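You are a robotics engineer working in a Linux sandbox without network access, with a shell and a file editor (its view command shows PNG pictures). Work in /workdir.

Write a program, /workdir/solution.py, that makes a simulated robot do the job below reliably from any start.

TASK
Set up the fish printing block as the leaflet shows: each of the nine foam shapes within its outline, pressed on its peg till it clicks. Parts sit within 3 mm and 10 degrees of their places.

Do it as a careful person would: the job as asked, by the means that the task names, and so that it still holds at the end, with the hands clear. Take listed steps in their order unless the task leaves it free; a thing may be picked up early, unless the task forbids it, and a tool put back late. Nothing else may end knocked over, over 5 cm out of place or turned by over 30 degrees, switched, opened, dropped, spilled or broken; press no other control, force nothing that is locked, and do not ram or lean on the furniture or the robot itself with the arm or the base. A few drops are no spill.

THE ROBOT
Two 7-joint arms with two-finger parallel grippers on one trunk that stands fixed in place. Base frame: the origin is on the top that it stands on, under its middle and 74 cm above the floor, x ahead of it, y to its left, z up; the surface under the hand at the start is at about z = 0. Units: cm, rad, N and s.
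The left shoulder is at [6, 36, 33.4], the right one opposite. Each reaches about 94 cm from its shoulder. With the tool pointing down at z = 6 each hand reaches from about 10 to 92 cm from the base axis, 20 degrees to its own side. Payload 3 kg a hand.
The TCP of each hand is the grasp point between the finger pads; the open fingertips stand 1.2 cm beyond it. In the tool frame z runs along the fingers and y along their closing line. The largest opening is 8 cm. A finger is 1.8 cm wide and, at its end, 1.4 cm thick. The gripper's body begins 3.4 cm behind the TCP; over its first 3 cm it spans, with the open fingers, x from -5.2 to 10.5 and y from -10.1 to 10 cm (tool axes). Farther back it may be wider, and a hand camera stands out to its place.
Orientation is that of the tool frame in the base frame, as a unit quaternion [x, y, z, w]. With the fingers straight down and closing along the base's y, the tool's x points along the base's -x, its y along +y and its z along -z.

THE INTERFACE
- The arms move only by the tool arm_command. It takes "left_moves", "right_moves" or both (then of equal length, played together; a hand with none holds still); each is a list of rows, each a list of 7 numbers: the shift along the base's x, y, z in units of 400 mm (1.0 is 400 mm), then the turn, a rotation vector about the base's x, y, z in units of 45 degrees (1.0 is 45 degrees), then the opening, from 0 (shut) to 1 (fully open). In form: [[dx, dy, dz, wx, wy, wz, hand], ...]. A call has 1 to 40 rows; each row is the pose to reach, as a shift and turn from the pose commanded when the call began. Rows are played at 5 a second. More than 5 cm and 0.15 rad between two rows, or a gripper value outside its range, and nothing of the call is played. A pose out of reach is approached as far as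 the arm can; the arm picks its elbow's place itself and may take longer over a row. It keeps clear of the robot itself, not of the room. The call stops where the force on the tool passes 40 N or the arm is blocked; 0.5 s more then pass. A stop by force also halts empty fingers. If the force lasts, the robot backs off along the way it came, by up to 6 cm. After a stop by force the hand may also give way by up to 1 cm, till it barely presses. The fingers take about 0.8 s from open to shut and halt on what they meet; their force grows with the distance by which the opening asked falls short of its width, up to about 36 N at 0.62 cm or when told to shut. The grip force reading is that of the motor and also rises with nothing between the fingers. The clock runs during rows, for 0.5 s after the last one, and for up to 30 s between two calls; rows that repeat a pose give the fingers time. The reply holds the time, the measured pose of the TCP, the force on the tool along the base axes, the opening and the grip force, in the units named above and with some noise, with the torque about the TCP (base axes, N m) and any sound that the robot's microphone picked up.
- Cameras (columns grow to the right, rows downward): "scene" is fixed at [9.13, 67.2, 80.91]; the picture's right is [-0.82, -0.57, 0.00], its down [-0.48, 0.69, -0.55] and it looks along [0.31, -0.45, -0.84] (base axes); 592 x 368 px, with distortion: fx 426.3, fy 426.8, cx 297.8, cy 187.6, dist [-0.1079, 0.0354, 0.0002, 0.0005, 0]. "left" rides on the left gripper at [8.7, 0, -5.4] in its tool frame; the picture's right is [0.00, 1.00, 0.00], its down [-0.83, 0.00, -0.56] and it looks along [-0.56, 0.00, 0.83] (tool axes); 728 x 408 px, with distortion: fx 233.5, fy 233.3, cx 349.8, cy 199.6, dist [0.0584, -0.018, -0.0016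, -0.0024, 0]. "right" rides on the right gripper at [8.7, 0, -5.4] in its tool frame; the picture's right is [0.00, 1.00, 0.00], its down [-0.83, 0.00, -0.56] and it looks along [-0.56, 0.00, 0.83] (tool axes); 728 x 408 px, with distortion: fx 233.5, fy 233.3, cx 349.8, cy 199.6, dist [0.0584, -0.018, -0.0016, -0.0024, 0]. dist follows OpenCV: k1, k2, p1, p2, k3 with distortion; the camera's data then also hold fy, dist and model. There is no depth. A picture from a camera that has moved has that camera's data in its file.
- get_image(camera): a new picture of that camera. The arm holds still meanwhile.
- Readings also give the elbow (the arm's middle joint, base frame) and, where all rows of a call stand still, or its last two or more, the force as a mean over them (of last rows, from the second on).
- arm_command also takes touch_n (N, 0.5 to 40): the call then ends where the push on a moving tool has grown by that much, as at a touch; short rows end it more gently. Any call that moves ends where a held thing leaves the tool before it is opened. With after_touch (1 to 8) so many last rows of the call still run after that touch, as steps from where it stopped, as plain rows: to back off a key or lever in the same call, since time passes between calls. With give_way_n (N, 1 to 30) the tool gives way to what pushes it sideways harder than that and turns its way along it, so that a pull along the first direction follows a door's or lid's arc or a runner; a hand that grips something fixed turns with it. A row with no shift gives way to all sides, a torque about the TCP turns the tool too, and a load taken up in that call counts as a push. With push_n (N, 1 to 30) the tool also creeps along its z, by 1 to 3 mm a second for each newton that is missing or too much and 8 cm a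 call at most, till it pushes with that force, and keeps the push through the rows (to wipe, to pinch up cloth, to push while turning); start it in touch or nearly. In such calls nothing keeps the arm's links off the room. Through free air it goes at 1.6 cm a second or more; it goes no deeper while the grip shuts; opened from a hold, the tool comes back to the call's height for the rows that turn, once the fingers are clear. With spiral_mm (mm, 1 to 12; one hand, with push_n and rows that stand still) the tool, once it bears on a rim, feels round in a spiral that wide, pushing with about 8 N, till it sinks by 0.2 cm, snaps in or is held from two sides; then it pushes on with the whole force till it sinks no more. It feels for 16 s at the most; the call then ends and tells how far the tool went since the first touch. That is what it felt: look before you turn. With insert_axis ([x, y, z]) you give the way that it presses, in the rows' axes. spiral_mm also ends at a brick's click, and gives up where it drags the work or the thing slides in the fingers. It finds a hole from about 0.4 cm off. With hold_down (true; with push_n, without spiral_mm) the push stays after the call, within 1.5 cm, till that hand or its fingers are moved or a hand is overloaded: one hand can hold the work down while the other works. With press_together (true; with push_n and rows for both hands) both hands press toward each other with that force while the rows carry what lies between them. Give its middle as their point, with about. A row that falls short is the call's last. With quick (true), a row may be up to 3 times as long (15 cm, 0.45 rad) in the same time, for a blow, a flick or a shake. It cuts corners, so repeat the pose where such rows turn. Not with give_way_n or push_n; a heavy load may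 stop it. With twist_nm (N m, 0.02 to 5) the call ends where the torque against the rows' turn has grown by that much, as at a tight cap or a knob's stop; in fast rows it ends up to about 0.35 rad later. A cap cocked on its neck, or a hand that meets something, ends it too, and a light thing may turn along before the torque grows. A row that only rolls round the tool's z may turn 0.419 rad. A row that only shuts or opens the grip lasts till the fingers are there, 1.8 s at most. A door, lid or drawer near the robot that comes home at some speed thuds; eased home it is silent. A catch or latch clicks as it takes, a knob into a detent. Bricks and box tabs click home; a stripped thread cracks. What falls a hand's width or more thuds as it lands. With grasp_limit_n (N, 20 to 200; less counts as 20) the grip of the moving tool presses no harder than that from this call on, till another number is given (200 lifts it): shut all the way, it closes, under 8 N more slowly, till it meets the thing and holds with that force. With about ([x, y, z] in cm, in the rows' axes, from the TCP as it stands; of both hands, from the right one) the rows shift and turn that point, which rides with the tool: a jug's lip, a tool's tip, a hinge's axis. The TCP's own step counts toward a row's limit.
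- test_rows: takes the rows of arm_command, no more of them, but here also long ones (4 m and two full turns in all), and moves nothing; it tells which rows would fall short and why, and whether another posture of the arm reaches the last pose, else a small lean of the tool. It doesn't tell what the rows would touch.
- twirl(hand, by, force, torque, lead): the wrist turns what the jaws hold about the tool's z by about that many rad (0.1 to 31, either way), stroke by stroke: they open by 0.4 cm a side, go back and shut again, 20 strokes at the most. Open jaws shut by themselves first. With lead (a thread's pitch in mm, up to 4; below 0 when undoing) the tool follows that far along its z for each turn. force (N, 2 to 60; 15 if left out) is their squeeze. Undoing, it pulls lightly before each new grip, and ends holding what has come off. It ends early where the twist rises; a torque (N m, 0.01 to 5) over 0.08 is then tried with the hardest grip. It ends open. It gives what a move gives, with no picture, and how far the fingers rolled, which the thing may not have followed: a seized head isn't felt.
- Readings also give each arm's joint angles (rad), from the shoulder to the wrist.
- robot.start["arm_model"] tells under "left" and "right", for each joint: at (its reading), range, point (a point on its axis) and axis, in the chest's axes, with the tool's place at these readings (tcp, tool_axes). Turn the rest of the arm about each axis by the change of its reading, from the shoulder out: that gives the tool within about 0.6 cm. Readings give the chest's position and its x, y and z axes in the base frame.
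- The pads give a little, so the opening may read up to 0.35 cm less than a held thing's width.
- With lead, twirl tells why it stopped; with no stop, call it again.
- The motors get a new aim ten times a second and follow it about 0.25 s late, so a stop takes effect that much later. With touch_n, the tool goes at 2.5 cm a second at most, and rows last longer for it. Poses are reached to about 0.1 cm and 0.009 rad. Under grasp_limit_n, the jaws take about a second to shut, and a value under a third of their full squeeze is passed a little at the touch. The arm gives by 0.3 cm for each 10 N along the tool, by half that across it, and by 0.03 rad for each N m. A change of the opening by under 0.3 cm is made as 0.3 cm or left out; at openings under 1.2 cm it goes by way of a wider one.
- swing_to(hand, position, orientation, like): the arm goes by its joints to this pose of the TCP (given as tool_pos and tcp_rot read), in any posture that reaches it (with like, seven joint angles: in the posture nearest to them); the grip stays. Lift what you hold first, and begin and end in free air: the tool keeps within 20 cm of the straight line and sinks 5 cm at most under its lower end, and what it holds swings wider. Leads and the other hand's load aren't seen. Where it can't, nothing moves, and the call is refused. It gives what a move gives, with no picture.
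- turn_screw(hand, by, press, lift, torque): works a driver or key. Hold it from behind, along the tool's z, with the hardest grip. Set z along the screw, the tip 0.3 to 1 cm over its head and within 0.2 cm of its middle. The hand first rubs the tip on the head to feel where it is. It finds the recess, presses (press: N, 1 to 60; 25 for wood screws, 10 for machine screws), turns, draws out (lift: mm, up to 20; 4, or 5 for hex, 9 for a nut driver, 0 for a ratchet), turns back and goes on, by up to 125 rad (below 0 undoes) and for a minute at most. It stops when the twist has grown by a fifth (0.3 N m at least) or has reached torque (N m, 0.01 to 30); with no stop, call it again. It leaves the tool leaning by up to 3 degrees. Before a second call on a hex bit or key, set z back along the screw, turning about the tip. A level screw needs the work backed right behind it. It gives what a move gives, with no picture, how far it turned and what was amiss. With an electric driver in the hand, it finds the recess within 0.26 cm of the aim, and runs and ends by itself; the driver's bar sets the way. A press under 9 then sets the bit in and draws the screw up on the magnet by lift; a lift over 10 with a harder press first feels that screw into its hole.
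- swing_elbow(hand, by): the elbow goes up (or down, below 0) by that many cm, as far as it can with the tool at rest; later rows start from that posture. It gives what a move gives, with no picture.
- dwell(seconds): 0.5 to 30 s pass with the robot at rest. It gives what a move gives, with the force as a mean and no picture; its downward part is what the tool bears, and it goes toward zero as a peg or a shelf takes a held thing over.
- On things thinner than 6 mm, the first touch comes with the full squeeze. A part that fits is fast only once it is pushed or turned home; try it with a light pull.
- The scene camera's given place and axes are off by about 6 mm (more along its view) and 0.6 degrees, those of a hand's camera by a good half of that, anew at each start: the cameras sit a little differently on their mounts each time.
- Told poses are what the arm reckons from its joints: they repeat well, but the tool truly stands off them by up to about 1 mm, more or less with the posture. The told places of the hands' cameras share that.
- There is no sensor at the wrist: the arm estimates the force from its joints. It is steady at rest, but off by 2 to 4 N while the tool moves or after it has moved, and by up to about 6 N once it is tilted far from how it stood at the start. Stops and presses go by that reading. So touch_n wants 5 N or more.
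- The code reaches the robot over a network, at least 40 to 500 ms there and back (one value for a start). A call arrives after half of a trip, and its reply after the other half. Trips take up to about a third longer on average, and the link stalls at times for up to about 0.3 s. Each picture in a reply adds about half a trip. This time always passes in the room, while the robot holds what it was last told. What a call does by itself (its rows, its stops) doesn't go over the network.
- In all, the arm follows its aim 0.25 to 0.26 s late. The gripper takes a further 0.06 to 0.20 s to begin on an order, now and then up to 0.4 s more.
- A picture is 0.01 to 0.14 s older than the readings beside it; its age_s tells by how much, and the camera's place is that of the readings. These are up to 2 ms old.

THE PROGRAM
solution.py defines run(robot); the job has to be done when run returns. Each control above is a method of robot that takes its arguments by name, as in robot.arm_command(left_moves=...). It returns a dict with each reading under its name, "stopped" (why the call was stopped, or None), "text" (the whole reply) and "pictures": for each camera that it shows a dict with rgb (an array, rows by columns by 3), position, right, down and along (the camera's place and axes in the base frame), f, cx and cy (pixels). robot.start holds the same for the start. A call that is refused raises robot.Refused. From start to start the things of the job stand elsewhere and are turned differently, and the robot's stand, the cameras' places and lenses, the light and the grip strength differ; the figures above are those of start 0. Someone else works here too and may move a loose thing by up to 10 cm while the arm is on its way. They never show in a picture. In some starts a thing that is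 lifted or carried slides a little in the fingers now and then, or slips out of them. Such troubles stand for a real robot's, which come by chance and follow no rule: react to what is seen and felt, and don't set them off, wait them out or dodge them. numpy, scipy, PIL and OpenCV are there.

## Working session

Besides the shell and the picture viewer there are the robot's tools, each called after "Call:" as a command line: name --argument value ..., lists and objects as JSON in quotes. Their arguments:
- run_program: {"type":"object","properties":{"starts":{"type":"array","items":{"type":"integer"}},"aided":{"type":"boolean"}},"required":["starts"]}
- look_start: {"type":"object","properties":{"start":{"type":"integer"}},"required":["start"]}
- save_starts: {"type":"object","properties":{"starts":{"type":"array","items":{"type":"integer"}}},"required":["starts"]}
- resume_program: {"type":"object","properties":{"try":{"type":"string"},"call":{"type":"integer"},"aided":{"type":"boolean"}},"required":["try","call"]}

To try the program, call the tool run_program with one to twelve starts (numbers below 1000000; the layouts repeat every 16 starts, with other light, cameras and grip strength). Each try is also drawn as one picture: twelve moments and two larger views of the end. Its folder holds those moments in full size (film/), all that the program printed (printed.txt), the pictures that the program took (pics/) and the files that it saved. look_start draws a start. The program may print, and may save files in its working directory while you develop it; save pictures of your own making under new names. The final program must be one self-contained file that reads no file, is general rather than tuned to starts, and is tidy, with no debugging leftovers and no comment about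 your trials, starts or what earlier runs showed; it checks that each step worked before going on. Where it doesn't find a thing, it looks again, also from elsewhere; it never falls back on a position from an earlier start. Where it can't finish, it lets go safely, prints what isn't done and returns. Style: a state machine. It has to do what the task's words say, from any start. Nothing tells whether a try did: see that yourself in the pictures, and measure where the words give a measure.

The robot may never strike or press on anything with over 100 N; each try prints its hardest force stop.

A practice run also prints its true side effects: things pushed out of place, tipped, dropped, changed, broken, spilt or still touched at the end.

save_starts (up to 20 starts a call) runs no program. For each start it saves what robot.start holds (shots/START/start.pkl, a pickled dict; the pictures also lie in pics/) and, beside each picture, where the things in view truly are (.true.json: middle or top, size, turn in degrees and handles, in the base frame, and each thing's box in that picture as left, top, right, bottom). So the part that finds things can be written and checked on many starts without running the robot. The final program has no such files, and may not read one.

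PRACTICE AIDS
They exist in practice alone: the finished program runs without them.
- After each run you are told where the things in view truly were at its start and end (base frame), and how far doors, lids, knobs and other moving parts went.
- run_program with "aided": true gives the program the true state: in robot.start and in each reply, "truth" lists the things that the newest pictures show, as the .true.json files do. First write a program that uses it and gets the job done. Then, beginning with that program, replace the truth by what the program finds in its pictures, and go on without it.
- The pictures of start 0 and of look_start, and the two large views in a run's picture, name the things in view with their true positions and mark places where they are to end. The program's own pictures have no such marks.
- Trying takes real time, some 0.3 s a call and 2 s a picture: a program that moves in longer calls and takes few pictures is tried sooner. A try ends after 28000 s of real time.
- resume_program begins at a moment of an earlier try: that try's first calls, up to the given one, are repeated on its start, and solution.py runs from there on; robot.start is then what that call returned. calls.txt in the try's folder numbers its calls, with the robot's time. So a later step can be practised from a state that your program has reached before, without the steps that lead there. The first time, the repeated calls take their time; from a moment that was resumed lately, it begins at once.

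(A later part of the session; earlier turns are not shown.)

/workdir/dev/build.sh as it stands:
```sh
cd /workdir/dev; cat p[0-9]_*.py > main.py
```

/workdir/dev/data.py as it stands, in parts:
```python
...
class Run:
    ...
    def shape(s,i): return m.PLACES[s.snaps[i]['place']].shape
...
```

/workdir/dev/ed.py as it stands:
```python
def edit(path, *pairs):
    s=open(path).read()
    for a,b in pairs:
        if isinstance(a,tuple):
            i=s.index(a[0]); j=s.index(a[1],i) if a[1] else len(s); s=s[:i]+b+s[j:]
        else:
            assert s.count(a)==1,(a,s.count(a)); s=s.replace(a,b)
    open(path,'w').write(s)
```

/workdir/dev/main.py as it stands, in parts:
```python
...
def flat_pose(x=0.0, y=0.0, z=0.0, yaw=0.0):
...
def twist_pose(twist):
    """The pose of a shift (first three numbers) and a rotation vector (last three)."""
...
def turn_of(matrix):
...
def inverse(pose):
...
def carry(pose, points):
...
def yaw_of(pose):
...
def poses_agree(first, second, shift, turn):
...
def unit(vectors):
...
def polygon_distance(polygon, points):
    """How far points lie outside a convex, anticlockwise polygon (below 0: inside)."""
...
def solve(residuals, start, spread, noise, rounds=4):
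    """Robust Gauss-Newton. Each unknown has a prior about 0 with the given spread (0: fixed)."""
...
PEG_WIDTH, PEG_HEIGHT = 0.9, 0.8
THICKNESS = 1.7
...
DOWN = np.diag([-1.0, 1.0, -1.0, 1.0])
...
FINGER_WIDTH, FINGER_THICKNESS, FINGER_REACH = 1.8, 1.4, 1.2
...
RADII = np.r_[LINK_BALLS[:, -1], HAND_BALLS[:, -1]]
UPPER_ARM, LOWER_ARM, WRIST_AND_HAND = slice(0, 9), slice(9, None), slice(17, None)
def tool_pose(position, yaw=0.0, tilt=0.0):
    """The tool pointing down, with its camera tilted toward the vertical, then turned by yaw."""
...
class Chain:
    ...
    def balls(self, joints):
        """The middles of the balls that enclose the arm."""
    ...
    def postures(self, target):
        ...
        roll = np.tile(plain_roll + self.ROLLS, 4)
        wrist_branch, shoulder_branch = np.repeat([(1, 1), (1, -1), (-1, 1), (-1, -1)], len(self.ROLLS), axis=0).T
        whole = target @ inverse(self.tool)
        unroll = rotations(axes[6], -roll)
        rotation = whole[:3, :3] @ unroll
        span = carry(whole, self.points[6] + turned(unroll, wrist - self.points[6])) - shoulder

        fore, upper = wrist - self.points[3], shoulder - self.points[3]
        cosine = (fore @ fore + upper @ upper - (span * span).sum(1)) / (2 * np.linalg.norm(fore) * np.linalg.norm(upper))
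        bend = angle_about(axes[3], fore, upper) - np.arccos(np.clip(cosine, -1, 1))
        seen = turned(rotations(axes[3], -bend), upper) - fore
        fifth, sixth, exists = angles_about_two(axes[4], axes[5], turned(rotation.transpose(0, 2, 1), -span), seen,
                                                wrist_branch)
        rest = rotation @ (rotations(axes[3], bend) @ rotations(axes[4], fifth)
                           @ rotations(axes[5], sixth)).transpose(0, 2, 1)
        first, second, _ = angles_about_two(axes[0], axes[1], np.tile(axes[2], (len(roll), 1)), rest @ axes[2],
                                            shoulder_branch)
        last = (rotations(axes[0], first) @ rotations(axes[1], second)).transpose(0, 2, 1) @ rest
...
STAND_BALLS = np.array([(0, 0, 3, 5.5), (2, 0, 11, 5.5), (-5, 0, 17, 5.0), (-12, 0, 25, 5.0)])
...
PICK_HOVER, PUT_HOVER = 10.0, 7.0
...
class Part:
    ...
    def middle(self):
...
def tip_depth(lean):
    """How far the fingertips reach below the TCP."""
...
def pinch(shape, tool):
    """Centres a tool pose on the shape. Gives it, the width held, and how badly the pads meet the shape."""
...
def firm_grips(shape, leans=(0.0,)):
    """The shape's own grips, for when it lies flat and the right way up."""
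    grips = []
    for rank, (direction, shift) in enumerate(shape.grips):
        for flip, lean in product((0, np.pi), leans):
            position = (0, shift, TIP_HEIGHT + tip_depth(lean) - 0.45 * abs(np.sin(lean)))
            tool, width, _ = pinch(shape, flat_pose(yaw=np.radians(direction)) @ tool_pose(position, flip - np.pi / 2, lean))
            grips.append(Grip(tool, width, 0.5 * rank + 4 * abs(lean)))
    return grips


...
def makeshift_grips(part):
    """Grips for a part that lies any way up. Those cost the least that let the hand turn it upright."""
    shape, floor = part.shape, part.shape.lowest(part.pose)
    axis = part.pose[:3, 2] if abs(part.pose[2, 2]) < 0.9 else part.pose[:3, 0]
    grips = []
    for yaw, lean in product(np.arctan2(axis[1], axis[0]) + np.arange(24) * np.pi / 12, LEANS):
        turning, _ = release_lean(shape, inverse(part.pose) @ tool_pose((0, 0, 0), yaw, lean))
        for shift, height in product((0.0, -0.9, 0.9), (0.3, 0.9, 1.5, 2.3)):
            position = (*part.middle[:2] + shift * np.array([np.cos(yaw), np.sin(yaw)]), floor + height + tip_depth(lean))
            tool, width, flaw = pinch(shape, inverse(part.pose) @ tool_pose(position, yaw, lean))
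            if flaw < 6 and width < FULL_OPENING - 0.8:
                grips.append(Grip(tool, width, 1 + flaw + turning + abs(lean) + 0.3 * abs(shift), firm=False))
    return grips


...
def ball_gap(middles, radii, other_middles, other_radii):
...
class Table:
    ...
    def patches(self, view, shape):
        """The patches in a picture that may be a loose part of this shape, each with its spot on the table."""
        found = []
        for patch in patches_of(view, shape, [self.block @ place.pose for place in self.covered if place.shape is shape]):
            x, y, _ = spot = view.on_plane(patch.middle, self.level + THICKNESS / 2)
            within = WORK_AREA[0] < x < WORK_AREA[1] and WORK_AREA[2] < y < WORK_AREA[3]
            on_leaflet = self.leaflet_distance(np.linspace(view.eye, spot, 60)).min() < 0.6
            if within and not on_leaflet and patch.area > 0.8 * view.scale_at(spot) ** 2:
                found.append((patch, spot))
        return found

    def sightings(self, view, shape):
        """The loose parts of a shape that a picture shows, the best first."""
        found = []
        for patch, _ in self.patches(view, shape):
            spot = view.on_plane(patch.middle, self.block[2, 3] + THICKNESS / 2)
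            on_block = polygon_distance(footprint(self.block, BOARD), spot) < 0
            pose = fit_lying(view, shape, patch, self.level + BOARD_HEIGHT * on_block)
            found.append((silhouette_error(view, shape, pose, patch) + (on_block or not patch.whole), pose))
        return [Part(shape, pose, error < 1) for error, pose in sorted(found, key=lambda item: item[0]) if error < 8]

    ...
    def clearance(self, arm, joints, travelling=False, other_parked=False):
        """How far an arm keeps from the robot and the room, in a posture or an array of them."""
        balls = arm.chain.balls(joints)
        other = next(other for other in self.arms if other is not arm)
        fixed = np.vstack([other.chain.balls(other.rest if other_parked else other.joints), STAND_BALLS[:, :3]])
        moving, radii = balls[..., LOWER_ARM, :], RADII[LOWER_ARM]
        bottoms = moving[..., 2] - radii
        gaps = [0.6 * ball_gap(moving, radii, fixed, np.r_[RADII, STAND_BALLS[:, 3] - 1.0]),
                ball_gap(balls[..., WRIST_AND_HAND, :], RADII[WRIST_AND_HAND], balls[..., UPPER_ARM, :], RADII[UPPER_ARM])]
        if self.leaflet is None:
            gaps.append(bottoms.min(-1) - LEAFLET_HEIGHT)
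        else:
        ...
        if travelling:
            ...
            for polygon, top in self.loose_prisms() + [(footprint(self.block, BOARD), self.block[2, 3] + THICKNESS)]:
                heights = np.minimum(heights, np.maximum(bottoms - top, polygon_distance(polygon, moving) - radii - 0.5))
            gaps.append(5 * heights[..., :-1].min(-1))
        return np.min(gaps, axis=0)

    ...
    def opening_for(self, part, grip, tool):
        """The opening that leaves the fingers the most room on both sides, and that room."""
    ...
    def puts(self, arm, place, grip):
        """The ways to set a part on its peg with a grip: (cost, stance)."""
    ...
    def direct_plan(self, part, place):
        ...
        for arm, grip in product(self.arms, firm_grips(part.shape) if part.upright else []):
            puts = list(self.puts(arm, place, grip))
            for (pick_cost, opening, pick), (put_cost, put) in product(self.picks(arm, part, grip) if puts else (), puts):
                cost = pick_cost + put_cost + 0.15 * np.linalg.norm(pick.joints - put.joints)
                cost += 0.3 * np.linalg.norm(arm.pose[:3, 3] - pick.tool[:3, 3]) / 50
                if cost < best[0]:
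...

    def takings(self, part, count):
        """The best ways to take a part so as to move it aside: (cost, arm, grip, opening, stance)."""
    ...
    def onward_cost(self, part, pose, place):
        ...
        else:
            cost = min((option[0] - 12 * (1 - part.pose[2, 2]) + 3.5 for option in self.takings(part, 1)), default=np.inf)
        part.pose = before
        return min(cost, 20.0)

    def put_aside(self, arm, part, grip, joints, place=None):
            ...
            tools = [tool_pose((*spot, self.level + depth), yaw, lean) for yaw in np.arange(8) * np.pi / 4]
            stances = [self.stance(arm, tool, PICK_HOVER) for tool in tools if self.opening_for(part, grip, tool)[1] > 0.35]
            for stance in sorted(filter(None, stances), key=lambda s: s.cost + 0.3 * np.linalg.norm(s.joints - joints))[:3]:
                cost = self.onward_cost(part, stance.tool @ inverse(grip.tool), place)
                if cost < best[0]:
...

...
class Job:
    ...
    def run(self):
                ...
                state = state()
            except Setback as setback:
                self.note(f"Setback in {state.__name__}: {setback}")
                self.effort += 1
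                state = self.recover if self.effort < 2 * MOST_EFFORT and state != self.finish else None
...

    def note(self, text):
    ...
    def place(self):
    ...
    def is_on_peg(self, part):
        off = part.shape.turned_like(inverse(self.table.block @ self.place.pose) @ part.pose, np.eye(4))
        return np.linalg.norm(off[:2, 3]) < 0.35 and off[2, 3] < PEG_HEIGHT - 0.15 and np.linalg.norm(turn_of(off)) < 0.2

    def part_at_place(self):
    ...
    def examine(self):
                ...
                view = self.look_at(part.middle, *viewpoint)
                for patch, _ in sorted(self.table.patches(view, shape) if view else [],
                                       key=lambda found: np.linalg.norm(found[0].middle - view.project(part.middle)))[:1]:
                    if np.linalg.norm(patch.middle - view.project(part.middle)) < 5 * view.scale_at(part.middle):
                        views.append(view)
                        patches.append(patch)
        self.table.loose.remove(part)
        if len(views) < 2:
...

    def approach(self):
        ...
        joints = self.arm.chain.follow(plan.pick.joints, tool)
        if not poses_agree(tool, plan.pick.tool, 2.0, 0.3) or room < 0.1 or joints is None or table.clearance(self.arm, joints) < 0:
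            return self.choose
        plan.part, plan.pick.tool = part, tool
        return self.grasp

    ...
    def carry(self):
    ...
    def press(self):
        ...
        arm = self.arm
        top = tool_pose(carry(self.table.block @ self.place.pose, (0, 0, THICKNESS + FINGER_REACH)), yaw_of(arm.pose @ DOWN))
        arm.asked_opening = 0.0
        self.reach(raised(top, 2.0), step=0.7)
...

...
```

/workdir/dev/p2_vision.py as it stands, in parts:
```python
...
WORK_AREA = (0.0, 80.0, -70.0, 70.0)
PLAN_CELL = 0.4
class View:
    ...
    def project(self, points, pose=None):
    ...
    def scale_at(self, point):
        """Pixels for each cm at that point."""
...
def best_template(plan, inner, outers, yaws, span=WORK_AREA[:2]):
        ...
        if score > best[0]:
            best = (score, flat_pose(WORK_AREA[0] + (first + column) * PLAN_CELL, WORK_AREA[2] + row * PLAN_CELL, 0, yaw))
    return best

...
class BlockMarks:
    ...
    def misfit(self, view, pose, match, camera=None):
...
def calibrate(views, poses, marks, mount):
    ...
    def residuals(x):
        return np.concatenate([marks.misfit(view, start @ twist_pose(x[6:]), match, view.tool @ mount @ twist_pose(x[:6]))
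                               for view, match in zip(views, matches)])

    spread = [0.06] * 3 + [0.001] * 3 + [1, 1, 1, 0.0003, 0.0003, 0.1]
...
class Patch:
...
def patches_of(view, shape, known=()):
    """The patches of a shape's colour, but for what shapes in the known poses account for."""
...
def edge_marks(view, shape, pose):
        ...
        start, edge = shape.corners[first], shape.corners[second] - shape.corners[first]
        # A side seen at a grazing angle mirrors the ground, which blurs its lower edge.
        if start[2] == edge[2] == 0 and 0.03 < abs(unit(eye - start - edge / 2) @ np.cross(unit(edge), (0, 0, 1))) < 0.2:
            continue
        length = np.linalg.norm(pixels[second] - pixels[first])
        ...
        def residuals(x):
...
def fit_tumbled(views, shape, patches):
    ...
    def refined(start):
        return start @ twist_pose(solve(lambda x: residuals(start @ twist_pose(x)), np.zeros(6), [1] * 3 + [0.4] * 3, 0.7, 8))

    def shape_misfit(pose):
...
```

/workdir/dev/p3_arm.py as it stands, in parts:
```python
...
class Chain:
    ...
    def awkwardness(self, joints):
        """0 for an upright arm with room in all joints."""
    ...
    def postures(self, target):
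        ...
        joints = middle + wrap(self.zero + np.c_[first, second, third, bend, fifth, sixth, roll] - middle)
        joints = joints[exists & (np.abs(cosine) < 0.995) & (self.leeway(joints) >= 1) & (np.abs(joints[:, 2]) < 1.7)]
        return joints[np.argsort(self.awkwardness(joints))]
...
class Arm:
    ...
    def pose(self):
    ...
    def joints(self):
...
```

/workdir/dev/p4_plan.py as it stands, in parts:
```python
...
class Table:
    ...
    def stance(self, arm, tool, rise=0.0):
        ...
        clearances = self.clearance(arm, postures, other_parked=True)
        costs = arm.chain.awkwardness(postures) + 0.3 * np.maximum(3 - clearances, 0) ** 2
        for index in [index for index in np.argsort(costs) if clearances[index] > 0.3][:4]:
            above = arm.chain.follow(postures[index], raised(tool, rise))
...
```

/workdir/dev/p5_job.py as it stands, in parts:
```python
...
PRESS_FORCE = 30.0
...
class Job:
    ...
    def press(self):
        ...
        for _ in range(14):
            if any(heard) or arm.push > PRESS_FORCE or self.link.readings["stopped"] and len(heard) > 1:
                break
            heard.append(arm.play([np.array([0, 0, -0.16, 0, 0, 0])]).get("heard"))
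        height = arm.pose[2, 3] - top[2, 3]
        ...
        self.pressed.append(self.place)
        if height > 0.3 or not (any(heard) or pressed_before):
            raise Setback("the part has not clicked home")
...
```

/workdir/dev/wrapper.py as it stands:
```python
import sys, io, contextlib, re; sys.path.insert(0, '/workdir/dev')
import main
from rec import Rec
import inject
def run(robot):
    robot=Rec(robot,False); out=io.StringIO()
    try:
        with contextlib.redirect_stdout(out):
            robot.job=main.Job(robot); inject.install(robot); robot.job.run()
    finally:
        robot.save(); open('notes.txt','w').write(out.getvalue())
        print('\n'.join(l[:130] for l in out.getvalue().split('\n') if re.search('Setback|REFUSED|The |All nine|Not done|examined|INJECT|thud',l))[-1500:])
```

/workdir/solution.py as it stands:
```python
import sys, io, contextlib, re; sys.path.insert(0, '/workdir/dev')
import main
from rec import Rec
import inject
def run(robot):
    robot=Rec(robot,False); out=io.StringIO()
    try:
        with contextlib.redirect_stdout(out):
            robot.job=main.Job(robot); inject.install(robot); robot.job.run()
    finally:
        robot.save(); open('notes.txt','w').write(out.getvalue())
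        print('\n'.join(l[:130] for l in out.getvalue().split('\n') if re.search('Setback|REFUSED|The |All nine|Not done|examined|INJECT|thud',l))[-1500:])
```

```bash
cd /workdir/dev; timeout 500 python u10.py 2>&1 | cut -c1-200 | tail -90
```

```text
38
REF 015_start4/ 42 l [ 28. -28.  12.] [ 1.24  0.64 -0.    1.71  0.    0.78 -0.41] [(16, 6, -0.9), (14, 6, 5.6), (16, 5, 5.8)] 
REF 015_start4/ 198 r [30. 32. 12.] [ 1.23  0.79 -0.    1.45  0.    0.9  -3.17] [(16, 6, -0.8), (14, 6, 3.5), (16, 5, 4.5)] 
REF 015_start4/ 203 r [31. 33. 12.] [ 1.23  0.82 -0.    1.39  0.    0.93 -0.03] [(16, 6, -0.8), (14, 6, 3.1), (16, 5, 4.3)] 
REF 015_start4/ 34 l [ 28. -29.  12.] [ 1.08  0.69  0.2   1.65 -0.17  0.82 -1.87] [(16, 6, -0.6), (16, 5, 6.0), (14, 6, 6.2)] 
REF 015_start4/ 38 l [ 28. -29.  12.] [ 1.08  0.69  0.2   1.65 -0.17  0.82  1.27] [(16, 6, -0.6), (16, 5, 6.0), (34, 2, 6.0)] 
REF 015_start5/ 687 r [31. 31. 12.] [ 1.22  0.76  0.    1.51 -0.    0.88  0.35] [(16, 6, -0.2), (14, 6, 4.4), (16, 5, 5.4)] 
ok  015_start5/ 692 r [31. 31. 12.] [ 1.22  0.76  0.    1.51 -0.    0.88 -2.79] [(16, 6, -0.2), (14, 6, 4.4), (16, 5, 5.4)] 0.05
ok  015_start3/ 316 l [ 30. -40.  12.] [ 1.06  1.16  0.44  0.85 -0.43  1.2  -0.87] [(16, 6, -0.1), (14, 6, 1.9), (16, 5, 3.0)] 0.02
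ok  015_start5/ 701 r [31. 31. 12.] [ 1.21  0.76  0.    1.51 -0.    0.87 -2.75] [(16, 6, 0.2), (14, 6, 4.7), (16, 5, 5.8)] 0.03
ok  015_start5/ 793 r [30. 29. 12.] [ 1.21  0.72  0.    1.59 -0.    0.84 -2.67] [(16, 6, 0.2), (14, 6, 5.3), (16, 5, 6.2)] 0.06
ok  013_start2/ 66 r [26. 32. 12.] [1.05 0.75 0.22 1.56 0.2  0.83 1.5 ] [(16, 6, 0.3), (34, 3, 5.0), (34, 2, 5.9)] 0.02
ok  015_start5/ 772 r [31. 29. 12.] [ 1.21  0.72  0.    1.59 -0.    0.84  0.52] [(16, 6, 0.4), (14, 6, 5.5), (16, 5, 6.4)] 0.02
ok  017_start15 230 l [ 27. -34.  12.] [ 0.61  1.16  1.03  1.34 -1.    1.2  -3.08] [(16, 6, 0.5), (24, 2, 4.1), (32, 3, 4.2)] 0.04
ok  015_start2/ 66 r [26. 32. 12.] [ 0.62  1.    0.89  1.49 -0.85  1.07 -1.  ] [(16, 6, 0.6), (18, 6, 5.7), (36, 3, 6.0)] 0.02
ok  015_start5/ 731 r [31. 30. 12.] [ 1.2   0.75  0.    1.53 -0.    0.86 -2.69] [(16, 6, 0.7), (14, 6, 5.3), (16, 5, 6.5)] 0.02
ok  015_start5/ 803 r [31. 30. 12.] [ 1.2   0.73  0.    1.56 -0.    0.85 -2.65] [(16, 6, 0.7), (14, 6, 5.5), (16, 5, 6.6)] 0.05
ok  016_start5/ 156 r [30. 31. 12.] [ 1.05  0.77  0.22  1.52 -0.19  0.88  0.5 ] [(16, 6, 0.7), (14, 6, 6.2), (16, 5, 6.6)] 0.01
REF 017_start6/ 297 l [ 26. -26.  12.] [ 1.09  0.59  0.19  1.83 -0.15  0.74 -2.63] [(16, 6, 0.7), (22, 2, 5.2), (32, 3, 5.3)] 
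ok  015_start5/ 751 r [32. 30. 12.] [ 1.2   0.74  0.    1.54 -0.    0.86 -2.65] [(16, 6, 0.8), (14, 6, 5.5), (16, 5, 6.6)] 0.07
ok  016_start4/ 282 l [ 24. -36.  12.] [ 0.91  1.11  0.63  1.03 -0.26  1.27 -1.95] [(16, 6, 0.8), (16, 5, 4.4), (14, 6, 4.7)] 0.01
REF 017_start6/ 103 r [14. 26. 12.] [ 0.53  0.83  0.87  1.89 -0.    0.73  1.44] [(34, 3, 0.8), (16, 6, 1.9), (35, 6, 3.0)] 
REF 017_start6/ 284 l [ 25. -26.  12.] [ 1.09  0.58  0.19  1.84 -0.15  0.74  0.48] [(16, 6, 0.8), (23, 2, 5.1), (31, 3, 5.2)] 
ok  017_start6/ 348 l [ 27. -34.  12.] [ 0.6   1.17  1.05  1.32 -1.02  1.21 -0.9 ] [(16, 6, 0.8), (16, 5, 6.7), (36, 3, 7.6)] 0.03
ok  017_start8/ 239 l [ 31. -30.  12.] [ 1.14  0.74  0.09  1.55 -0.08  0.86  1.43] [(16, 6, 0.8), (14, 6, 5.9), (16, 5, 6.6)] 0.01
ok  017_start10 248 l [ 23. -28.  12.] [ 0.73  0.84  0.67  1.56 -0.3   1.11  0.96] [(16, 6, 0.9), (23, 2, 5.8), (35, 6, 6.5)] 0.02
ok  017_start15 227 l [ 27. -36.  12.] [ 0.86  0.86  0.48  1.51 -0.05  0.69 -1.13] [(16, 6, 0.9), (16, 5, 6.5), (14, 6, 6.9)] 0.01
REF 017_start6/ 59 r [14. 26. 12.] [ 0.66  0.72  0.77  1.92 -0.19  0.7  -1.48] [(16, 6, 0.9), (36, 6, 1.3), (19, 6, 1.6)] 
REF 017_start6/ 73 r [14. 25. 12.] [ 0.66  0.61  0.72  2.12 -1.12  0.38  0.89] [(19, 6, 0.9), (18, 6, 1.8), (36, 6, 1.9)] 
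ok  015_start5/ 761 r [32. 30. 13.] [ 1.17  0.72  0.03  1.55 -0.02  0.87 -1.05] [(16, 6, 1.0), (14, 6, 6.2), (16, 5, 6.9)] 0.03
ok  015_start5/ 762 r [32. 30. 12.] [ 1.2   0.73  0.    1.56 -0.    0.85  0.52] [(16, 6, 1.0), (14, 6, 5.6), (16, 5, 6.8)] 0.01
REF 017_start6/ 310 l [ 25. -25.  12.] [ 1.1   0.57  0.18  1.86 -0.15  0.73 -0.57] [(16, 6, 1.0), (18, 6, 5.4), (19, 6, 5.6)] 
ok  015_start2/ 337 l [ 30. -27.  12.] [ 1.21  0.63 -0.    1.73  0.    0.78 -0.71] [(16, 6, 1.1), (14, 6, 7.0), (16, 5, 7.6)] 0.01
REF 016_start4/ 138 r [17. 23. 12.] [ 0.89  0.54  0.44  1.98  0.17  0.76 -1.94] [(16, 6, 1.1), (36, 6, 4.5), (21, 2, 5.5)] 
ok  017_start8/ 251 l [ 28. -25.  12.] [ 1.16  0.59  0.08  1.82 -0.06  0.74  1.1 ] [(16, 6, 1.1), (18, 6, 7.7), (14, 6, 7.9)] 0.01
ok  016_start4/ 200 r [30. 32. 12.] [ 0.86  0.86  0.48  1.43 -0.44  0.96 -2.91] [(16, 6, 1.2), (16, 5, 7.0), (14, 6, 7.3)] 0.02
ok  016_start4/ 34 l [ 28. -28.  12.] [ 0.88  0.7   0.42  1.69 -0.36  0.83 -3.35] [(16, 6, 1.4), (24, 2, 6.8), (32, 3, 7.1)] 0.01
ok  015_start4/ 46 l [ 28. -28.  12.] [ 0.88  0.7   0.41  1.7  -0.36  0.82 -3.33] [(16, 6, 1.6), (24, 2, 7.0), (32, 3, 7.2)] 0.01
ok  016_start4/ 162 r [14. 23. 12.] [ 1.49  0.41 -0.04  2.19  0.74  0.36 -1.37] [(16, 6, 1.7), (36, 6, 2.7), (19, 6, 3.9)] 0.05
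ok  017_start6/ 257 r [31. 27. 12.] [ 1.2   0.64 -0.    1.72  0.    0.78 -3.13] [(16, 6, 1.7), (14, 6, 7.3), (16, 5, 8.1)] 0.06
ok  017_start15 142 l [ 34. -42.  12.] [ 1.15  1.06  0.12  1.06 -0.13  0.73 -3.11] [(16, 6, 1.9), (14, 6, 2.7), (16, 5, 5.5)] 0.05
ok  017_start9/ 117 l [ 25. -29.  12.] [ 0.62  0.86  0.8   1.65 -0.73  0.95 -0.54] [(16, 6, 1.9), (18, 6, 5.1), (19, 6, 5.4)] 0.02
ok  017_start10 95 r [19. 25. 12.] [ 0.65  0.68  0.7   1.9  -0.11  0.76 -1.69] [(16, 6, 2.3), (36, 6, 4.7), (19, 6, 6.2)] 0.01
ok  016_start4/ 150 r [18. 22. 12.] [0.9  0.49 0.42 2.05 0.18 0.65 1.39] [(16, 6, 2.4), (35, 6, 4.3), (34, 3, 4.6)] 0.0
ok  015_start3/ 120 l [ 21. -22.  12.] [ 1.32  0.45 -0.    2.05  0.    0.64  0.02] [(16, 6, 2.5), (18, 6, 3.0), (19, 6, 3.4)] 0.01
ok  017_start10 212 l [11. -7. 12.] [ 1.26  0.19  0.15  2.42  0.21  0.84 -2.75] [(37, 39, 2.5), (26, 39, 5.6), (27, 39, 5.6)] 0.07
ok  017_start10 111 r [25. 27. 12.] [ 0.62  0.8   0.77  1.73 -0.69  0.9  -3.05] [(16, 6, 2.6), (23, 2, 4.5), (18, 6, 4.7)] 0.02
ok  017_start7/ 136 r [26. 29. 12.] [ 0.6   0.86  0.8   1.65 -0.73  0.96 -2.07] [(16, 6, 2.7), (18, 6, 6.2), (19, 6, 6.4)] 0.03
ok  013_start3/ 111 l [ 21. -21.  12.] [ 1.32  0.44 -0.    2.07  0.    0.63  0.04] [(16, 6, 2.8), (18, 6, 3.1), (19, 6, 3.5)] 0.0
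ok  017_start6/ 119 l [14. 26. 12.] [ 0.89 -0.13  0.06  2.97 -0.03  1.2  -0.02] [(34, 45, 2.8), (37, 43, 3.8), (37, 44, 3.9)] 0.0
ok  017_start6/ 371 l [10. -9. 12.] [ 0.47  0.26  0.95  2.54 -0.46  0.49 -2.89] [(27, 39, 2.9), (22, 39, 2.9), (37, 39, 3.1)] 0.03
ok  017_start7/ 56 r [19. 20. 12.] [ 1.34  0.41 -0.    2.12  0.    0.61 -1.1 ] [(18, 6, 2.9), (19, 6, 3.2), (16, 6, 4.0)] 0.04
ok  017_start7/ 164 l [ 11. -14.  12.] [ 2.16  0.33 -0.65  2.37  0.38  0.54  1.42] [(24, 39, 3.1), (22, 39, 4.1), (18, 6, 4.2)] 0.04
REF 017_start6/ 88 l [15. 26. 12.] [-0.47 -0.27  1.08  2.97  0.48  1.27 -0.1 ] [(34, 45, 3.5), (34, 48, 3.9), (37, 43, 4.1)] 
REF 017_start15 127 r [ 34. -42.  12.] [-2.26  1.01  1.64  2.95 -1.38  1.04 -1.39] [(17, 48, 5.4), (18, 48, 11.6), (19, 48, 11.7)] 
REF 017_start15 128 r [ 37. -37.  15.] [-2.18  0.89  1.83  2.95 -1.29  0.88 -1.25] [(17, 48, 5.5), (32, 48, 11.9), (17, 47, 12.0)] 
REF 015_start4/ 223 l [41. 15. 14.] [ 0.86 -0.02 -0.48  2.8  -0.98  0.06 -2.21] [(17, 46, 14.3), (17, 47, 16.8), (17, 45, 17.9)] 
REF 015_start4/ 219 l [34.  5. 14.] [ 1.19  0.01 -0.49  2.76 -0.99  0.07 -2.16] [(17, 46, 15.6), (22, 39, 18.0), (17, 47, 18.3)] 
```

```bash
cd /workdir; ls runs; grep -h REFUSED runs/01[67]*/notes.txt | cut -c1-260 | sort | uniq -c | sort -rn | head; cat runs/017*_6*/notes.txt 2>/dev/null | head -5; nproc
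```

```text
002_start3
003_start3
004_start2
005_start2
006_start2
007_start2
008_start2
009_start2
010_start2
011_start16
011_start17
011_start18
011_start19
011_start20
011_start21
011_start22
011_start23
012_start24
012_start25
012_start26
012_start27
012_start28
012_start29
012_start30
012_start31
013_start2
013_start3
014_start2
015_start2
015_start3
015_start4
015_start5
016_start4
016_start5
017_start10
017_start15
017_start6
017_start7
017_start8
017_start9
2grep: runs/01[67]*/notes.txt: No such file or directory
```

```bash
cd /workdir/dev; cat > /tmp/e.py <<'EOF'
from ed import edit
edit('p3_arm.py',("(np.abs(joints[:, 2]) < 1.7)","(np.abs(joints[:, 2]) < 1.4)"))
edit('p4_plan.py',("        costs = arm.chain.awkwardness(postures) + 0.3 * np.maximum(3 - clearances, 0) ** 2\n",
"        crowding = 0.3 * np.maximum(3 - clearances, 0) ** 2 + 12 * np.maximum(0.95 - clearances, 0)\n        costs = arm.chain.awkwardness(postures) + crowding\n"))
edit('p5_job.py',("""            if any(heard) or arm.push > PRESS_FORCE or self.link.readings["stopped"] and len(heard) > 1:
                break
""","""            stopped = self.link.readings["stopped"] and len(heard) > 1
            if any(heard) or stopped or arm.push > PRESS_FORCE or arm.pose[2, 3] < top[2, 3] - 0.5:
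                break
"""),("if height > 0.3 or not","if not -0.5 < height < 0.3 or not"))
EOF
PYTHONPATH=. python /tmp/e.py; sh build.sh; grep -h "pressed:" /workdir/runs/01[67]*/printed.txt /workdir/runs/01[67]*/*/notes.txt 2>/dev/null | sed 's/.*push/push/' | awk '{print $4}' | sort -n | uniq -c | tr '\n' ' '; ls /workdir/runs/017_start6; (timeout 560 python t8.py 16 17 18 19 20 21 22 23 > /tmp/a.txt 2>&1 & timeout 560 python t8.py 24 25 26 27 28 29 30 31 > /tmp/b.txt 2>&1; wait); cat /tmp/a.txt /tmp/b.txt | cut -c1-170
```

```text
      2 -0.12       2 -0.11       2 -0.10       4 -0.09       3 -0.08       5 -0.07       4 -0.06       2 -0.05       4 -0.04       3 -0.03       5 -0.02       3 -0.01       1 -0.00       2 0.00       3 0.01       4 0.02       5 0.03       2 0.04       7 0.05       3 0.06       2 0.07       3 0.08       1 0.09       1 0.10       1 0.12 calls.txt
film
film.png
log.pkl
pics
printed.txt
snaps.pkl
solution.py
--- 16 [26.  5.] 9
   tail tail [26. 45.] left aside c 0.0 0.1 2.9 2.0s lean -0.6 -0.6 [1, 1, 1] glide 14 [44. 15.]
   small fin small fin [30. 39.] right  c 0.9 0.4 0.0 0.1s lean -0.0 -0.0 [1, 2, 1] glide None [29.  1.]
   bubble bubble [ 28. -20.] left  c 0.0 1.2 0.0 1.0s lean -0.0 -0.0 [1, 2, 2] glide None [17.  6.]
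   5.5s
--- 17 [23.  0.] 9
   tail tail [18. 29.] right aside c 0.8 0.0 2.9 2.0s lean 0.3 0.3 [1, 2, 2] glide 17 [38. 15.]
   yellow stripe yellow stripe [46. 11.] right aside c 0.4 0.2 1.7 0.7s lean -0.3 -0.3 [2, 1, 1] glide 6 [38. 15.]
   large fin large fin [ 27. -37.] right aside c 0.0 0.0 2.4 1.2s lean -0.6 -0.6 [1, 1, 1] glide 6 [ 41. -27.]
   7.4s
--- 18 [38.  1.] 9
   3.8s
--- 19 [37.  1.] 9
   bubble bubble [ 30. -39.] left  c 1.6 0.2 0.0 1.0s lean -0.0 -0.0 [1, 2, 1] glide None [44.  8.]
   3.7s
--- 20 [26. -2.] 9
   tail tail [62. 23.] left  c 0.3 0.1 0.5 0.1s lean -0.0 -0.0 [1, 2, 1] glide None [ 21. -11.]
   red stripe red stripe [ 49. -41.] right aside c 0.6 0.9 0.5 0.7s lean -0.0 -0.0 [1, 1, 1] glide 7 [ 41. -24.]
   green stripe green stripe [17. 22.] right aside c 0.4 0.1 2.8 1.6s lean -0.3 -0.3 [1, 1, 1] glide 8 [38. 21.]
   small fin small fin [30. 33.] right  c 0.2 0.7 0.0 0.1s lean -0.0 -0.0 [1, 2, 1] glide None [21. -0.]
   bubble bubble [ 24. -36.] left aside c 0.6 0.1 1.4 2.1s lean 0.3 0.3 [1, 2, 2] glide 7 [ 41. -27.]
   7.3s
--- 21 [25. 10.] 9
   head head [ 49. -20.] left aside c 0.1 0.1 1.6 0.7s lean -0.0 -0.0 [1, 1, 1] glide 6 [41. -6.]
   bubble bubble [ 51. -28.] left aside c 1.0 0.0 2.2 2.9s lean -0.0 -0.0 [2, 1, 1] glide 4 [ 41. -27.]
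   6.6s
--- 22 [31. -2.] 9
   tail tail [14. 26.] right aside c 1.5 0.1 2.7 2.6s lean 0.3 0.3 [1, 2, 2] glide 9 [41. 27.]
   tail tail [40. 28.] right  c 0.0 0.9 0.0 0.1s lean -0.0 -0.0 [2, 1, 1] glide None [ 33. -11.]
   red stripe red stripe [48. -5.] left aside c 0.6 0.0 0.5 0.6s lean -0.0 -0.0 [1, 1, 1] glide 8 [ 38. -24.]
   green stripe green stripe [47.  4.] right aside c 0.1 0.0 2.0 0.6s lean -0.0 -0.0 [1, 1, 2] glide 8 [44. 27.]
   bubble bubble [ 27. -34.] left  c 1.0 0.8 0.0 1.6s lean -0.0 -0.0 [2, 1, 1] glide None [33.  9.]
   bubble bubble [10. -9.] left  c 1.7 0.4 0.0 0.5s lean -0.0 -0.0 [1, 2, 1] glide 11 [36.  6.]
   7.3s
--- 23 [25.  2.] 9
   small fin small fin [36. 36.] right  c 0.0 0.2 0.0 0.1s lean -0.0 -0.0 [2, 1, 1] glide None [24.  7.]
   bubble bubble [ 60. -19.] right aside c 1.1 0.1 1.4 1.9s lean 0.3 0.3 [1, 2, 1] glide None [ 44. -18.]
   4.7s
--- 24 [34. -7.] 9
   head head [ 52. -29.] right  c 2.2 0.7 0.5 0.1s lean -0.0 -0.0 [1, 1, 1] glide None [35. -2.]
   red stripe red stripe [ 41. -40.] right aside c 0.0 0.1 1.2 0.7s lean -0.3 -0.3 [1, 1, 1] glide 4 [ 41. -30.]
   small fin small fin [16. -6.] left  c 0.8 0.1 0.0 0.1s lean -0.0 -0.0 [1, 2, 1] glide None [29. -7.]
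   3.6s
--- 25 [ 26. -13.] 9
   bubble bubble [ 29. -38.] left aside c 0.1 0.0 1.2 6.9s lean -0.3 -0.3 [1, 1, 1] glide None [35.  3.]
   bubble bubble [ 28. -46.] right aside c 0.4 0.0 1.4 3.4s lean 0.3 0.3 [1, 1, 1] glide 19 [35.  3.]
   13.8s
--- 26 [34. -6.] 9
   head head [ 35. -31.] left  c 0.0 0.7 0.0 0.1s lean -0.0 -0.0 [2, 2, 1] glide None [28. -3.]
   yellow stripe yellow stripe [19. 25.] right aside c 0.3 0.1 1.9 1.0s lean 0.3 0.3 [1, 1, 1] glide 7 [35. 15.]
   red stripe red stripe [ 34. -47.] right aside c 0.3 0.0 1.2 0.7s lean -0.3 -0.3 [1, 2, 1] glide None [38. 12.]
   green stripe green stripe [33. 39.] right aside c 0.4 0.0 1.2 0.5s lean -0.3 -0.3 [2, 1, 1] glide 7 [38. 21.]
   small fin small fin [11. -7.] left aside c 0.6 0.1 2.8 1.5s lean 0.3 0.3 [1, 1, 1] glide 12 [35. 15.]
   bubble bubble [ 11. -20.] left aside c 0.8 0.2 1.2 2.0s lean -0.3 -0.3 [1, 1, 1] glide 15 [38. 12.]
   9.4s
--- 27 [ 36. -15.] 9
   head head [ 51. -13.] left aside c 1.0 0.9 1.6 1.0s lean -0.0 -0.0 [2, 1, 1] glide None [38. 18.]
   tail tail [51. 27.] left  c 0.4 0.0 0.0 0.1s lean -0.0 -0.0 [1, 2, 1] glide None [ 36. -23.]
   4.4s
--- 28 [30. -4.] 9
   yellow stripe yellow stripe [56. 21.] left  c 3.9 0.1 0.0 0.0s lean -0.0 -0.0 [1, 1, 1] glide 13 [31. -6.]
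   large fin large fin [ 24. -29.] left  c 0.9 0.2 0.0 0.1s lean -0.0 -0.0 [1, 2, 1] glide None [26. -8.]
   bubble bubble [ 54. -14.] left aside c 1.0 0.0 2.7 3.4s lean -0.0 -0.0 [1, 1, 1] glide 6 [ 41. -27.]
   6.6s
--- 29 [27.  4.] 9
   tail tail [52. 43.] left  c 0.4 0.4 0.0 0.1s lean -0.0 -0.0 [1, 2, 1] glide None [22. -3.]
   red stripe red stripe [ 46. -12.] left aside c 0.7 0.0 2.6 1.1s lean -0.0 -0.0 [2, 1, 1] glide 4 [38. -9.]
   small fin small fin [38. 46.] left  c 1.1 1.0 0.0 0.1s lean -0.0 -0.0 [2, 2, 1] glide 16 [22.  6.]
   bubble bubble [ 54. -33.] right  c 0.3 0.0 0.0 1.4s lean -0.0 -0.0 [1, 2, 2] glide None [36. 11.]
   4.6s
--- 30 [40. 10.] 9
   head head [ 45. -32.] left  c 0.2 0.1 0.0 0.1s lean -0.0 -0.0 [2, 2, 1] glide None [47. 10.]
   3.0s
--- 31 [22. -9.] 9
   yellow stripe yellow stripe [28. 16.] right aside c 0.0 0.0 0.0 0.6s lean -0.0 -0.0 [1, 1, 1] glide 6 [38. 12.]
   red stripe red stripe [ 34. -42.] right  c 1.9 1.2 0.0 0.1s lean -0.0 -0.0 [2, 1, 2] glide 24 [22. -9.]
   large fin large fin [ 27. -35.] left  c 1.5 0.4 0.0 0.1s lean -0.0 -0.0 [1, 2, 1] glide None [18. -6.]
   3.0s
```

```bash
cd /workdir/dev; cat > final.sh <<'EOF'
cd /workdir/dev; sh build.sh; grep -v '# DEV$' main.py > /workdir/solution.py; python -c "import ast;ast.parse(open('/workdir/solution.py').read())"; wc -l /workdir/solution.py
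EOF
cat > devsol.sh <<'EOF'
cd /workdir/dev; sh build.sh; cp wrapper.py /workdir/solution.py
EOF
grep -v '# DEV$' main.py | awk 'length>120 {print NR": "length}' | tr '\n' ' '; python -m pyflakes main.py 2>&1 | head; cat /workdir/runs/017_start6/printed.txt | tail -30 | cut -c1-200; diff /workdir/runs/017_start6/solution.py wrapper.py
```

```text
374: 122 482: 122 559: 121 653: 126 818: 122 1025: 125 1048: 122 1119: 122 1162: 123 1172: 121 1248: 122 1283: 122 1294: 124 1295: 124 1530: 121 1646: 122 1689: 132 1800: 125 
python3.13: No module named pyflakes
   364 arm_c l t 537.7 [32.55, 8.9, 5.67] F [-1.5, 0.3, 0.2] op 0.0 25.5 {'stopped in row 7 (left hand)': 'the force on the tool changed by as much as was asked; the commanded p'}
   367 arm_c l t 540.8 [32.53, 8.94, 5.53] F [-1.2, 0.3, -0.6] op 0.0 0.1 {'heard': 'snap', 'stopped in row 1 (left hand)': 'the force on the tool passed its limit at 40 N (the readings are from '}
 540.8 s  pressed: snap push -0.6 height -0.04
 543.3 s  choose
 543.3 s  bubble: left aside False at [ 9.7 -9.2 -0. ] grip 0.0 leans -0.00 -0.00
 543.3 s  approach
   pic 372
 548.5 s  lying: sure True share 0.89 socket 0.00
 548.5 s  grasp
 553.4 s  carry
 557.6 s  align
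   pic 378
 557.6 s  held: share 0.64 [-0.07  0.01  0.03] [ 0.3  1.1 -0. ]
 557.6 s  block moved [0.11 0.08 0.03]
 557.6 s  lower
 561.8 s  lowered [-0.01 -0.03  0.52] push 0.3
 565.7 s  check_seat
   pic 385
 565.7 s  block moved [ 0.04 -0.01 -0.01]
 565.7 s  seat: 0.98
 565.7 s  press
   391 arm_c l t 573.3 [35.91, 6.07, 5.53] F [-5.2, 3.3, 17.4] op 0.0 25.2 {'heard': 'snap'}
 573.3 s  pressed: snap push 17.4 height 0.01
 576.1 s  choose
 576.1 s  inspect
   pic 396
 582.7 s  block moved [-0.12 -0.02 -0.03]
 582.7 s  1.00 1.00 1.00 1.00 1.00 1.00 1.00 1.00 1.00
 582.7 s  finish
 587.5 s  All nine shapes are pressed home.
1c1
< import sys; sys.path.insert(0, '/workdir/dev')
---
> import sys, io, contextlib, re; sys.path.insert(0, '/workdir/dev')
3a4
> import inject
5c6
<     robot=Rec(robot,False)
---
>     robot=Rec(robot,False); out=io.StringIO()
7,8c8,12
<         robot.job=main.Job(robot); robot.job.run()
<     finally: robot.save()
---
>         with contextlib.redirect_stdout(out):
>             robot.job=main.Job(robot); inject.install(robot); robot.job.run()
>     finally:
>         robot.save(); open('notes.txt','w').write(out.getvalue())
>         print('\n'.join(l[:130] for l in out.getvalue().split('\n') if re.search('Setback|REFUSED|The |All nine|Not done|examined|INJECT|thud',l))[-1500:])
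```

```bash
cd /workdir/dev; cat > /tmp/e.py <<'EOF'
from ed import edit
edit('p2_vision.py',
("""            best = (score, flat_pose(WORK_AREA[0] + (first + column) * PLAN_CELL, WORK_AREA[2] + row * PLAN_CELL, 0, yaw))
""","""            x, y = WORK_AREA[0] + (first + column) * PLAN_CELL, WORK_AREA[2] + row * PLAN_CELL
            best = (score, flat_pose(x, y, 0, yaw))
"""),
("""        return np.concatenate([marks.misfit(view, start @ twist_pose(x[6:]), match, view.tool @ mount @ twist_pose(x[:6]))
                               for view, match in zip(views, matches)])
""","""        block, camera = start @ twist_pose(x[6:]), mount @ twist_pose(x[:6])
        return np.concatenate([marks.misfit(view, block, match, view.tool @ camera)
                               for view, match in zip(views, matches)])
"""),
("""        # A side seen at a grazing angle mirrors the ground, which blurs its lower edge.
        if start[2] == edge[2] == 0 and 0.03 < abs(unit(eye - start - edge / 2) @ np.cross(unit(edge), (0, 0, 1))) < 0.2:
""","""        facing = abs(unit(eye - start - edge / 2) @ np.cross(unit(edge), (0, 0, 1)))
        # A side seen at a grazing angle mirrors the ground, which blurs its lower edge.
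        if start[2] == edge[2] == 0 and 0.03 < facing < 0.2:
"""),
("""        return start @ twist_pose(solve(lambda x: residuals(start @ twist_pose(x)), np.zeros(6), [1] * 3 + [0.4] * 3, 0.7, 8))
""","""        twist = solve(lambda x: residuals(start @ twist_pose(x)), np.zeros(6), [1] * 3 + [0.4] * 3, 0.7, rounds=8)
        return start @ twist_pose(twist)
"""))
edit('p3_arm.py',
("""        cosine = (fore @ fore + upper @ upper - (span * span).sum(1)) / (2 * np.linalg.norm(fore) * np.linalg.norm(upper))
""","""        lengths = np.linalg.norm([fore, upper], axis=1)
        cosine = (lengths @ lengths - (span * span).sum(1)) / (2 * lengths.prod())
"""))
edit('p4_plan.py',
("""            tool, width, _ = pinch(shape, flat_pose(yaw=np.radians(direction)) @ tool_pose(position, flip - np.pi / 2, lean))
""","""            tool = flat_pose(yaw=np.radians(direction)) @ tool_pose(position, flip - np.pi / 2, lean)
            tool, width, _ = pinch(shape, tool)
"""),
("""            position = (*part.middle[:2] + shift * np.array([np.cos(yaw), np.sin(yaw)]), floor + height + tip_depth(lean))
            tool, width, flaw = pinch(shape, inverse(part.pose) @ tool_pose(position, yaw, lean))
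""","""            spot = part.middle[:2] + shift * np.array([np.cos(yaw), np.sin(yaw)])
            tool = tool_pose((*spot, floor + height + tip_depth(lean)), yaw, lean)
            tool, width, flaw = pinch(shape, inverse(part.pose) @ tool)
"""),
("""        for patch in patches_of(view, shape, [self.block @ place.pose for place in self.covered if place.shape is shape]):
""","""        seated = [self.block @ place.pose for place in self.covered if place.shape is shape]
        for patch in patches_of(view, shape, seated):
"""),
("""        gaps = [0.6 * ball_gap(moving, radii, fixed, np.r_[RADII, STAND_BALLS[:, 3] - 1.0]),
                ball_gap(balls[..., WRIST_AND_HAND, :], RADII[WRIST_AND_HAND], balls[..., UPPER_ARM, :], RADII[UPPER_ARM])]
""","""        hand, upper_arm = balls[..., WRIST_AND_HAND, :], balls[..., UPPER_ARM, :]
        gaps = [0.6 * ball_gap(moving, radii, fixed, np.r_[RADII, STAND_BALLS[:, 3] - 1.0]),
                ball_gap(hand, RADII[WRIST_AND_HAND], upper_arm, RADII[UPPER_ARM])]
"""),
("""                heights = np.minimum(heights, np.maximum(bottoms - top, polygon_distance(polygon, moving) - radii - 0.5))
""","""                beside = polygon_distance(polygon, moving) - radii - 0.5
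                heights = np.minimum(heights, np.maximum(bottoms - top, beside))
"""),
("""            puts = list(self.puts(arm, place, grip))
            for (pick_cost, opening, pick), (put_cost, put) in product(self.picks(arm, part, grip) if puts else (), puts):
""","""            puts = list(self.puts(arm, place, grip))
            picks = self.picks(arm, part, grip) if puts else ()
            for (pick_cost, opening, pick), (put_cost, put) in product(picks, puts):
"""),
("""            cost = min((option[0] - 12 * (1 - part.pose[2, 2]) + 3.5 for option in self.takings(part, 1)), default=np.inf)
""","""            taking = min((option[0] for option in self.takings(part, 1)), default=np.inf)
            cost = taking - 12 * (1 - part.pose[2, 2]) + 3.5
"""),
("""            stances = [self.stance(arm, tool, PICK_HOVER) for tool in tools if self.opening_for(part, grip, tool)[1] > 0.35]
            for stance in sorted(filter(None, stances), key=lambda s: s.cost + 0.3 * np.linalg.norm(s.joints - joints))[:3]:
""","""            tools = [tool for tool in tools if self.opening_for(part, grip, tool)[1] > 0.35]
            stances = filter(None, (self.stance(arm, tool, PICK_HOVER) for tool in tools))
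            for stance in sorted(stances, key=lambda s: s.cost + 0.3 * np.linalg.norm(s.joints - joints))[:3]:
"""))
edit('p5_job.py',
("""            except Setback as setback:
                self.note(f"Setback in {state.__name__}: {setback}")
""","""            except Exception as setback:
                if not isinstance(setback, Setback): import traceback; print("Setback BUG", traceback.format_exc())  # DEV
                self.note(f"Setback in {state.__name__}: {setback}")
"""),
("""        return np.linalg.norm(off[:2, 3]) < 0.35 and off[2, 3] < PEG_HEIGHT - 0.15 and np.linalg.norm(turn_of(off)) < 0.2
""","""        centred = np.linalg.norm(off[:2, 3]) < 0.35 and np.linalg.norm(turn_of(off)) < 0.2
        return centred and off[2, 3] < PEG_HEIGHT - 0.15
"""),
("""                for patch, _ in sorted(self.table.patches(view, shape) if view else [],
                                       key=lambda found: np.linalg.norm(found[0].middle - view.project(part.middle)))[:1]:
                    if np.linalg.norm(patch.middle - view.project(part.middle)) < 5 * view.scale_at(part.middle):
                        views.append(view)
                        patches.append(patch)
""","""                patch = self.table.patch_near(view, shape, part.middle) if view else None
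                if patch:
                    views.append(view)
                    patches.append(patch)
"""),
("""        if not poses_agree(tool, plan.pick.tool, 2.0, 0.3) or room < 0.1 or joints is None or table.clearance(self.arm, joints) < 0:
            return self.choose
""","""        reachable = joints is not None and table.clearance(self.arm, joints) >= 0
        if not poses_agree(tool, plan.pick.tool, 2.0, 0.3) or room < 0.1 or not reachable:
            return self.choose
"""),
("""        top = tool_pose(carry(self.table.block @ self.place.pose, (0, 0, THICKNESS + FINGER_REACH)), yaw_of(arm.pose @ DOWN))
""","""        seat = self.table.block @ self.place.pose
        top = tool_pose(carry(seat, (0, 0, THICKNESS + FINGER_REACH)), yaw_of(arm.pose @ DOWN))
"""))
edit('p4_plan.py',
("""        \"\"\"The patches in a picture that may be a loose part of this shape, each with its spot on the table.\"\"\"
""","""        \"\"\"The patches in a picture that may be a loose part of this shape.\"\"\"
"""),
("""                found.append((patch, spot))
        return found
""","""                found.append(patch)
        return found

    def patch_near(self, view, shape, point):
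        \"\"\"The patch of this shape that lies nearest to a point and within 5 cm of it, or None.\"\"\"
        def distance(patch):
            return np.linalg.norm(patch.middle - view.project(point)) / view.scale_at(point)

        return min((patch for patch in self.patches(view, shape) if distance(patch) < 5), key=distance, default=None)
"""),
("for patch, _ in self.patches(view, shape):","for patch in self.patches(view, shape):"))
EOF
PYTHONPATH=. python /tmp/e.py; sh final.sh; awk 'length>120 {print NR": "length}' ../solution.py
cat > lint.py <<'EOF'
import ast,re,sys
s=open('/workdir/dev/main.py').read(); s='\n'.join(l for l in s.split('\n') if not l.endswith('# DEV')); t=ast.parse(s)
names=set()
for n in ast.walk(t):
    if isinstance(n,(ast.FunctionDef,ast.ClassDef)): names.add(n.name)
    if isinstance(n,ast.Name) and isinstance(n.ctx,ast.Store): names.add(n.id)
    if isinstance(n,ast.Attribute) and isinstance(n.ctx,ast.Store): names.add(n.attr)
    if isinstance(n,ast.arg): names.add(n.arg)
print('used once:',[n for n in sorted(names) if len(re.findall(r'\b'+n+r'\b',s))<2])
import builtins
loads={n.id for n in ast.walk(t) if isinstance(n,ast.Name) and isinstance(n.ctx,ast.Load)}
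print('undefined:',[n for n in loads if n not in names and not hasattr(builtins,n) and n not in('np','cv2','Rotation','product','dataclass','gaussian_filter1d','setback','refusal')])
print('long:',[i+1 for i,l in enumerate(s.split('\n')) if len(l)>120])
EOF
python lint.py
```

```text
1906 /workdir/solution.py
used once: []
undefined: []
long: []
```

Call:
run_program --starts '[32,33]'

```text
start 32: the program ran to its end; ended at 502 s after 296 calls; force stops 2, the hardest at 40 N; side effects: none; picture: runs/018_start32/film.png
truly, at the start (base frame, cm): printing block middle [26.5, 4.9, 1.7], turned 29.0 degrees; fish head middle [51.8, 16.2, 0.9], turned 98.0 degrees; yellow stripe middle [26.2, 23.8, 0.9], turned 170.0 degrees; green stripe middle [41.3, 25.3, 0.9], turned -54.0 degrees; fish tail middle [25.5, 45.4, 0.9], turned 56.0 degrees; large fin middle [41.2, -16.6, 0.9], turned 108.0 degrees; small fin middle [29.7, 38.9, 0.9], turned -160.0 degrees; bubble middle [47.2, -6.5, 0.9], turned -146.0 degrees; bubble middle [27.6, -20.0, 0.9], turned -107.0 degrees; printing block leaflet middle [67.7, 8.0, 13.3], turned -89.0 degrees
truly, at the end (base frame, cm): printing block middle [26.5, 4.9, 1.7], turned 29.0 degrees; fish head middle [20.8, 1.7, 3.5], turned 29.0 degrees; yellow stripe middle [23.9, 3.4, 3.5], turned 29.0 degrees; red stripe middle [26.5, 4.9, 3.5], turned 29.0 degrees; green stripe middle [29.7, 6.7, 3.5], turned 30.0 degrees; fish tail middle [33.7, 9.0, 3.5], turned 29.0 degrees; large fin middle [24.6, 9.2, 3.5], turned -150.0 degrees; small fin middle [29.2, 1.1, 3.5], turned -151.0 degrees; bubble middle [15.4, 2.2, 3.5], turned -76.0 degrees; bubble middle [16.9, 6.2, 3.5], turned -157.0 degrees
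 217.6 s  Setback in approach: no free way
 502.3 s  All nine shapes are pressed home.

start 33: the program ran to its end; ended at 443 s after 304 calls; force stops 0; side effects: none; picture: runs/018_start33/film.png
truly, at the start (base frame, cm): printing block middle [23.3, 0.0, 1.7], turned 94.0 degrees; fish head middle [40.9, -19.7, 0.9], turned 115.0 degrees; yellow stripe middle [46.1, 11.0, 0.9], turned 59.0 degrees; red stripe middle [37.4, -29.1, 0.9], turned -86.0 degrees; green stripe middle [37.9, 25.8, 0.9], turned -79.0 degrees; fish tail middle [18.1, 28.6, 0.9], turned 177.0 degrees; large fin middle [26.6, -36.9, 0.9], turned -93.0 degrees; small fin middle [16.5, 19.9, 0.9], turned -18.0 degrees; bubble middle [38.5, -1.8, 0.9], turned -135.0 degrees; bubble middle [36.4, -13.7, 0.9], turned -11.0 degrees; printing block leaflet middle [63.6, 0.1, 13.3], turned -84.0 degrees
truly, at the end (base frame, cm): printing block middle [23.3, 0.0, 1.7], turned 94.0 degrees; fish head middle [23.8, -6.7, 3.5], turned 94.0 degrees; yellow stripe middle [23.5, -3.1, 3.5], turned 94.0 degrees; red stripe middle [23.3, 0.0, 3.5], turned -86.0 degrees; green stripe middle [23.0, 3.6, 3.5], turned 94.0 degrees; fish tail middle [22.7, 8.1, 3.5], turned 94.0 degrees; large fin middle [18.6, 0.0, 3.5], turned -86.0 degrees; small fin middle [27.8, 0.7, 3.5], turned 95.0 degrees; bubble middle [18.1, -8.2, 3.5], turned -160.0 degrees; bubble middle [21.0, -11.2, 3.5], turned -18.0 degrees
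 442.6 s  All nine shapes are pressed home.
```

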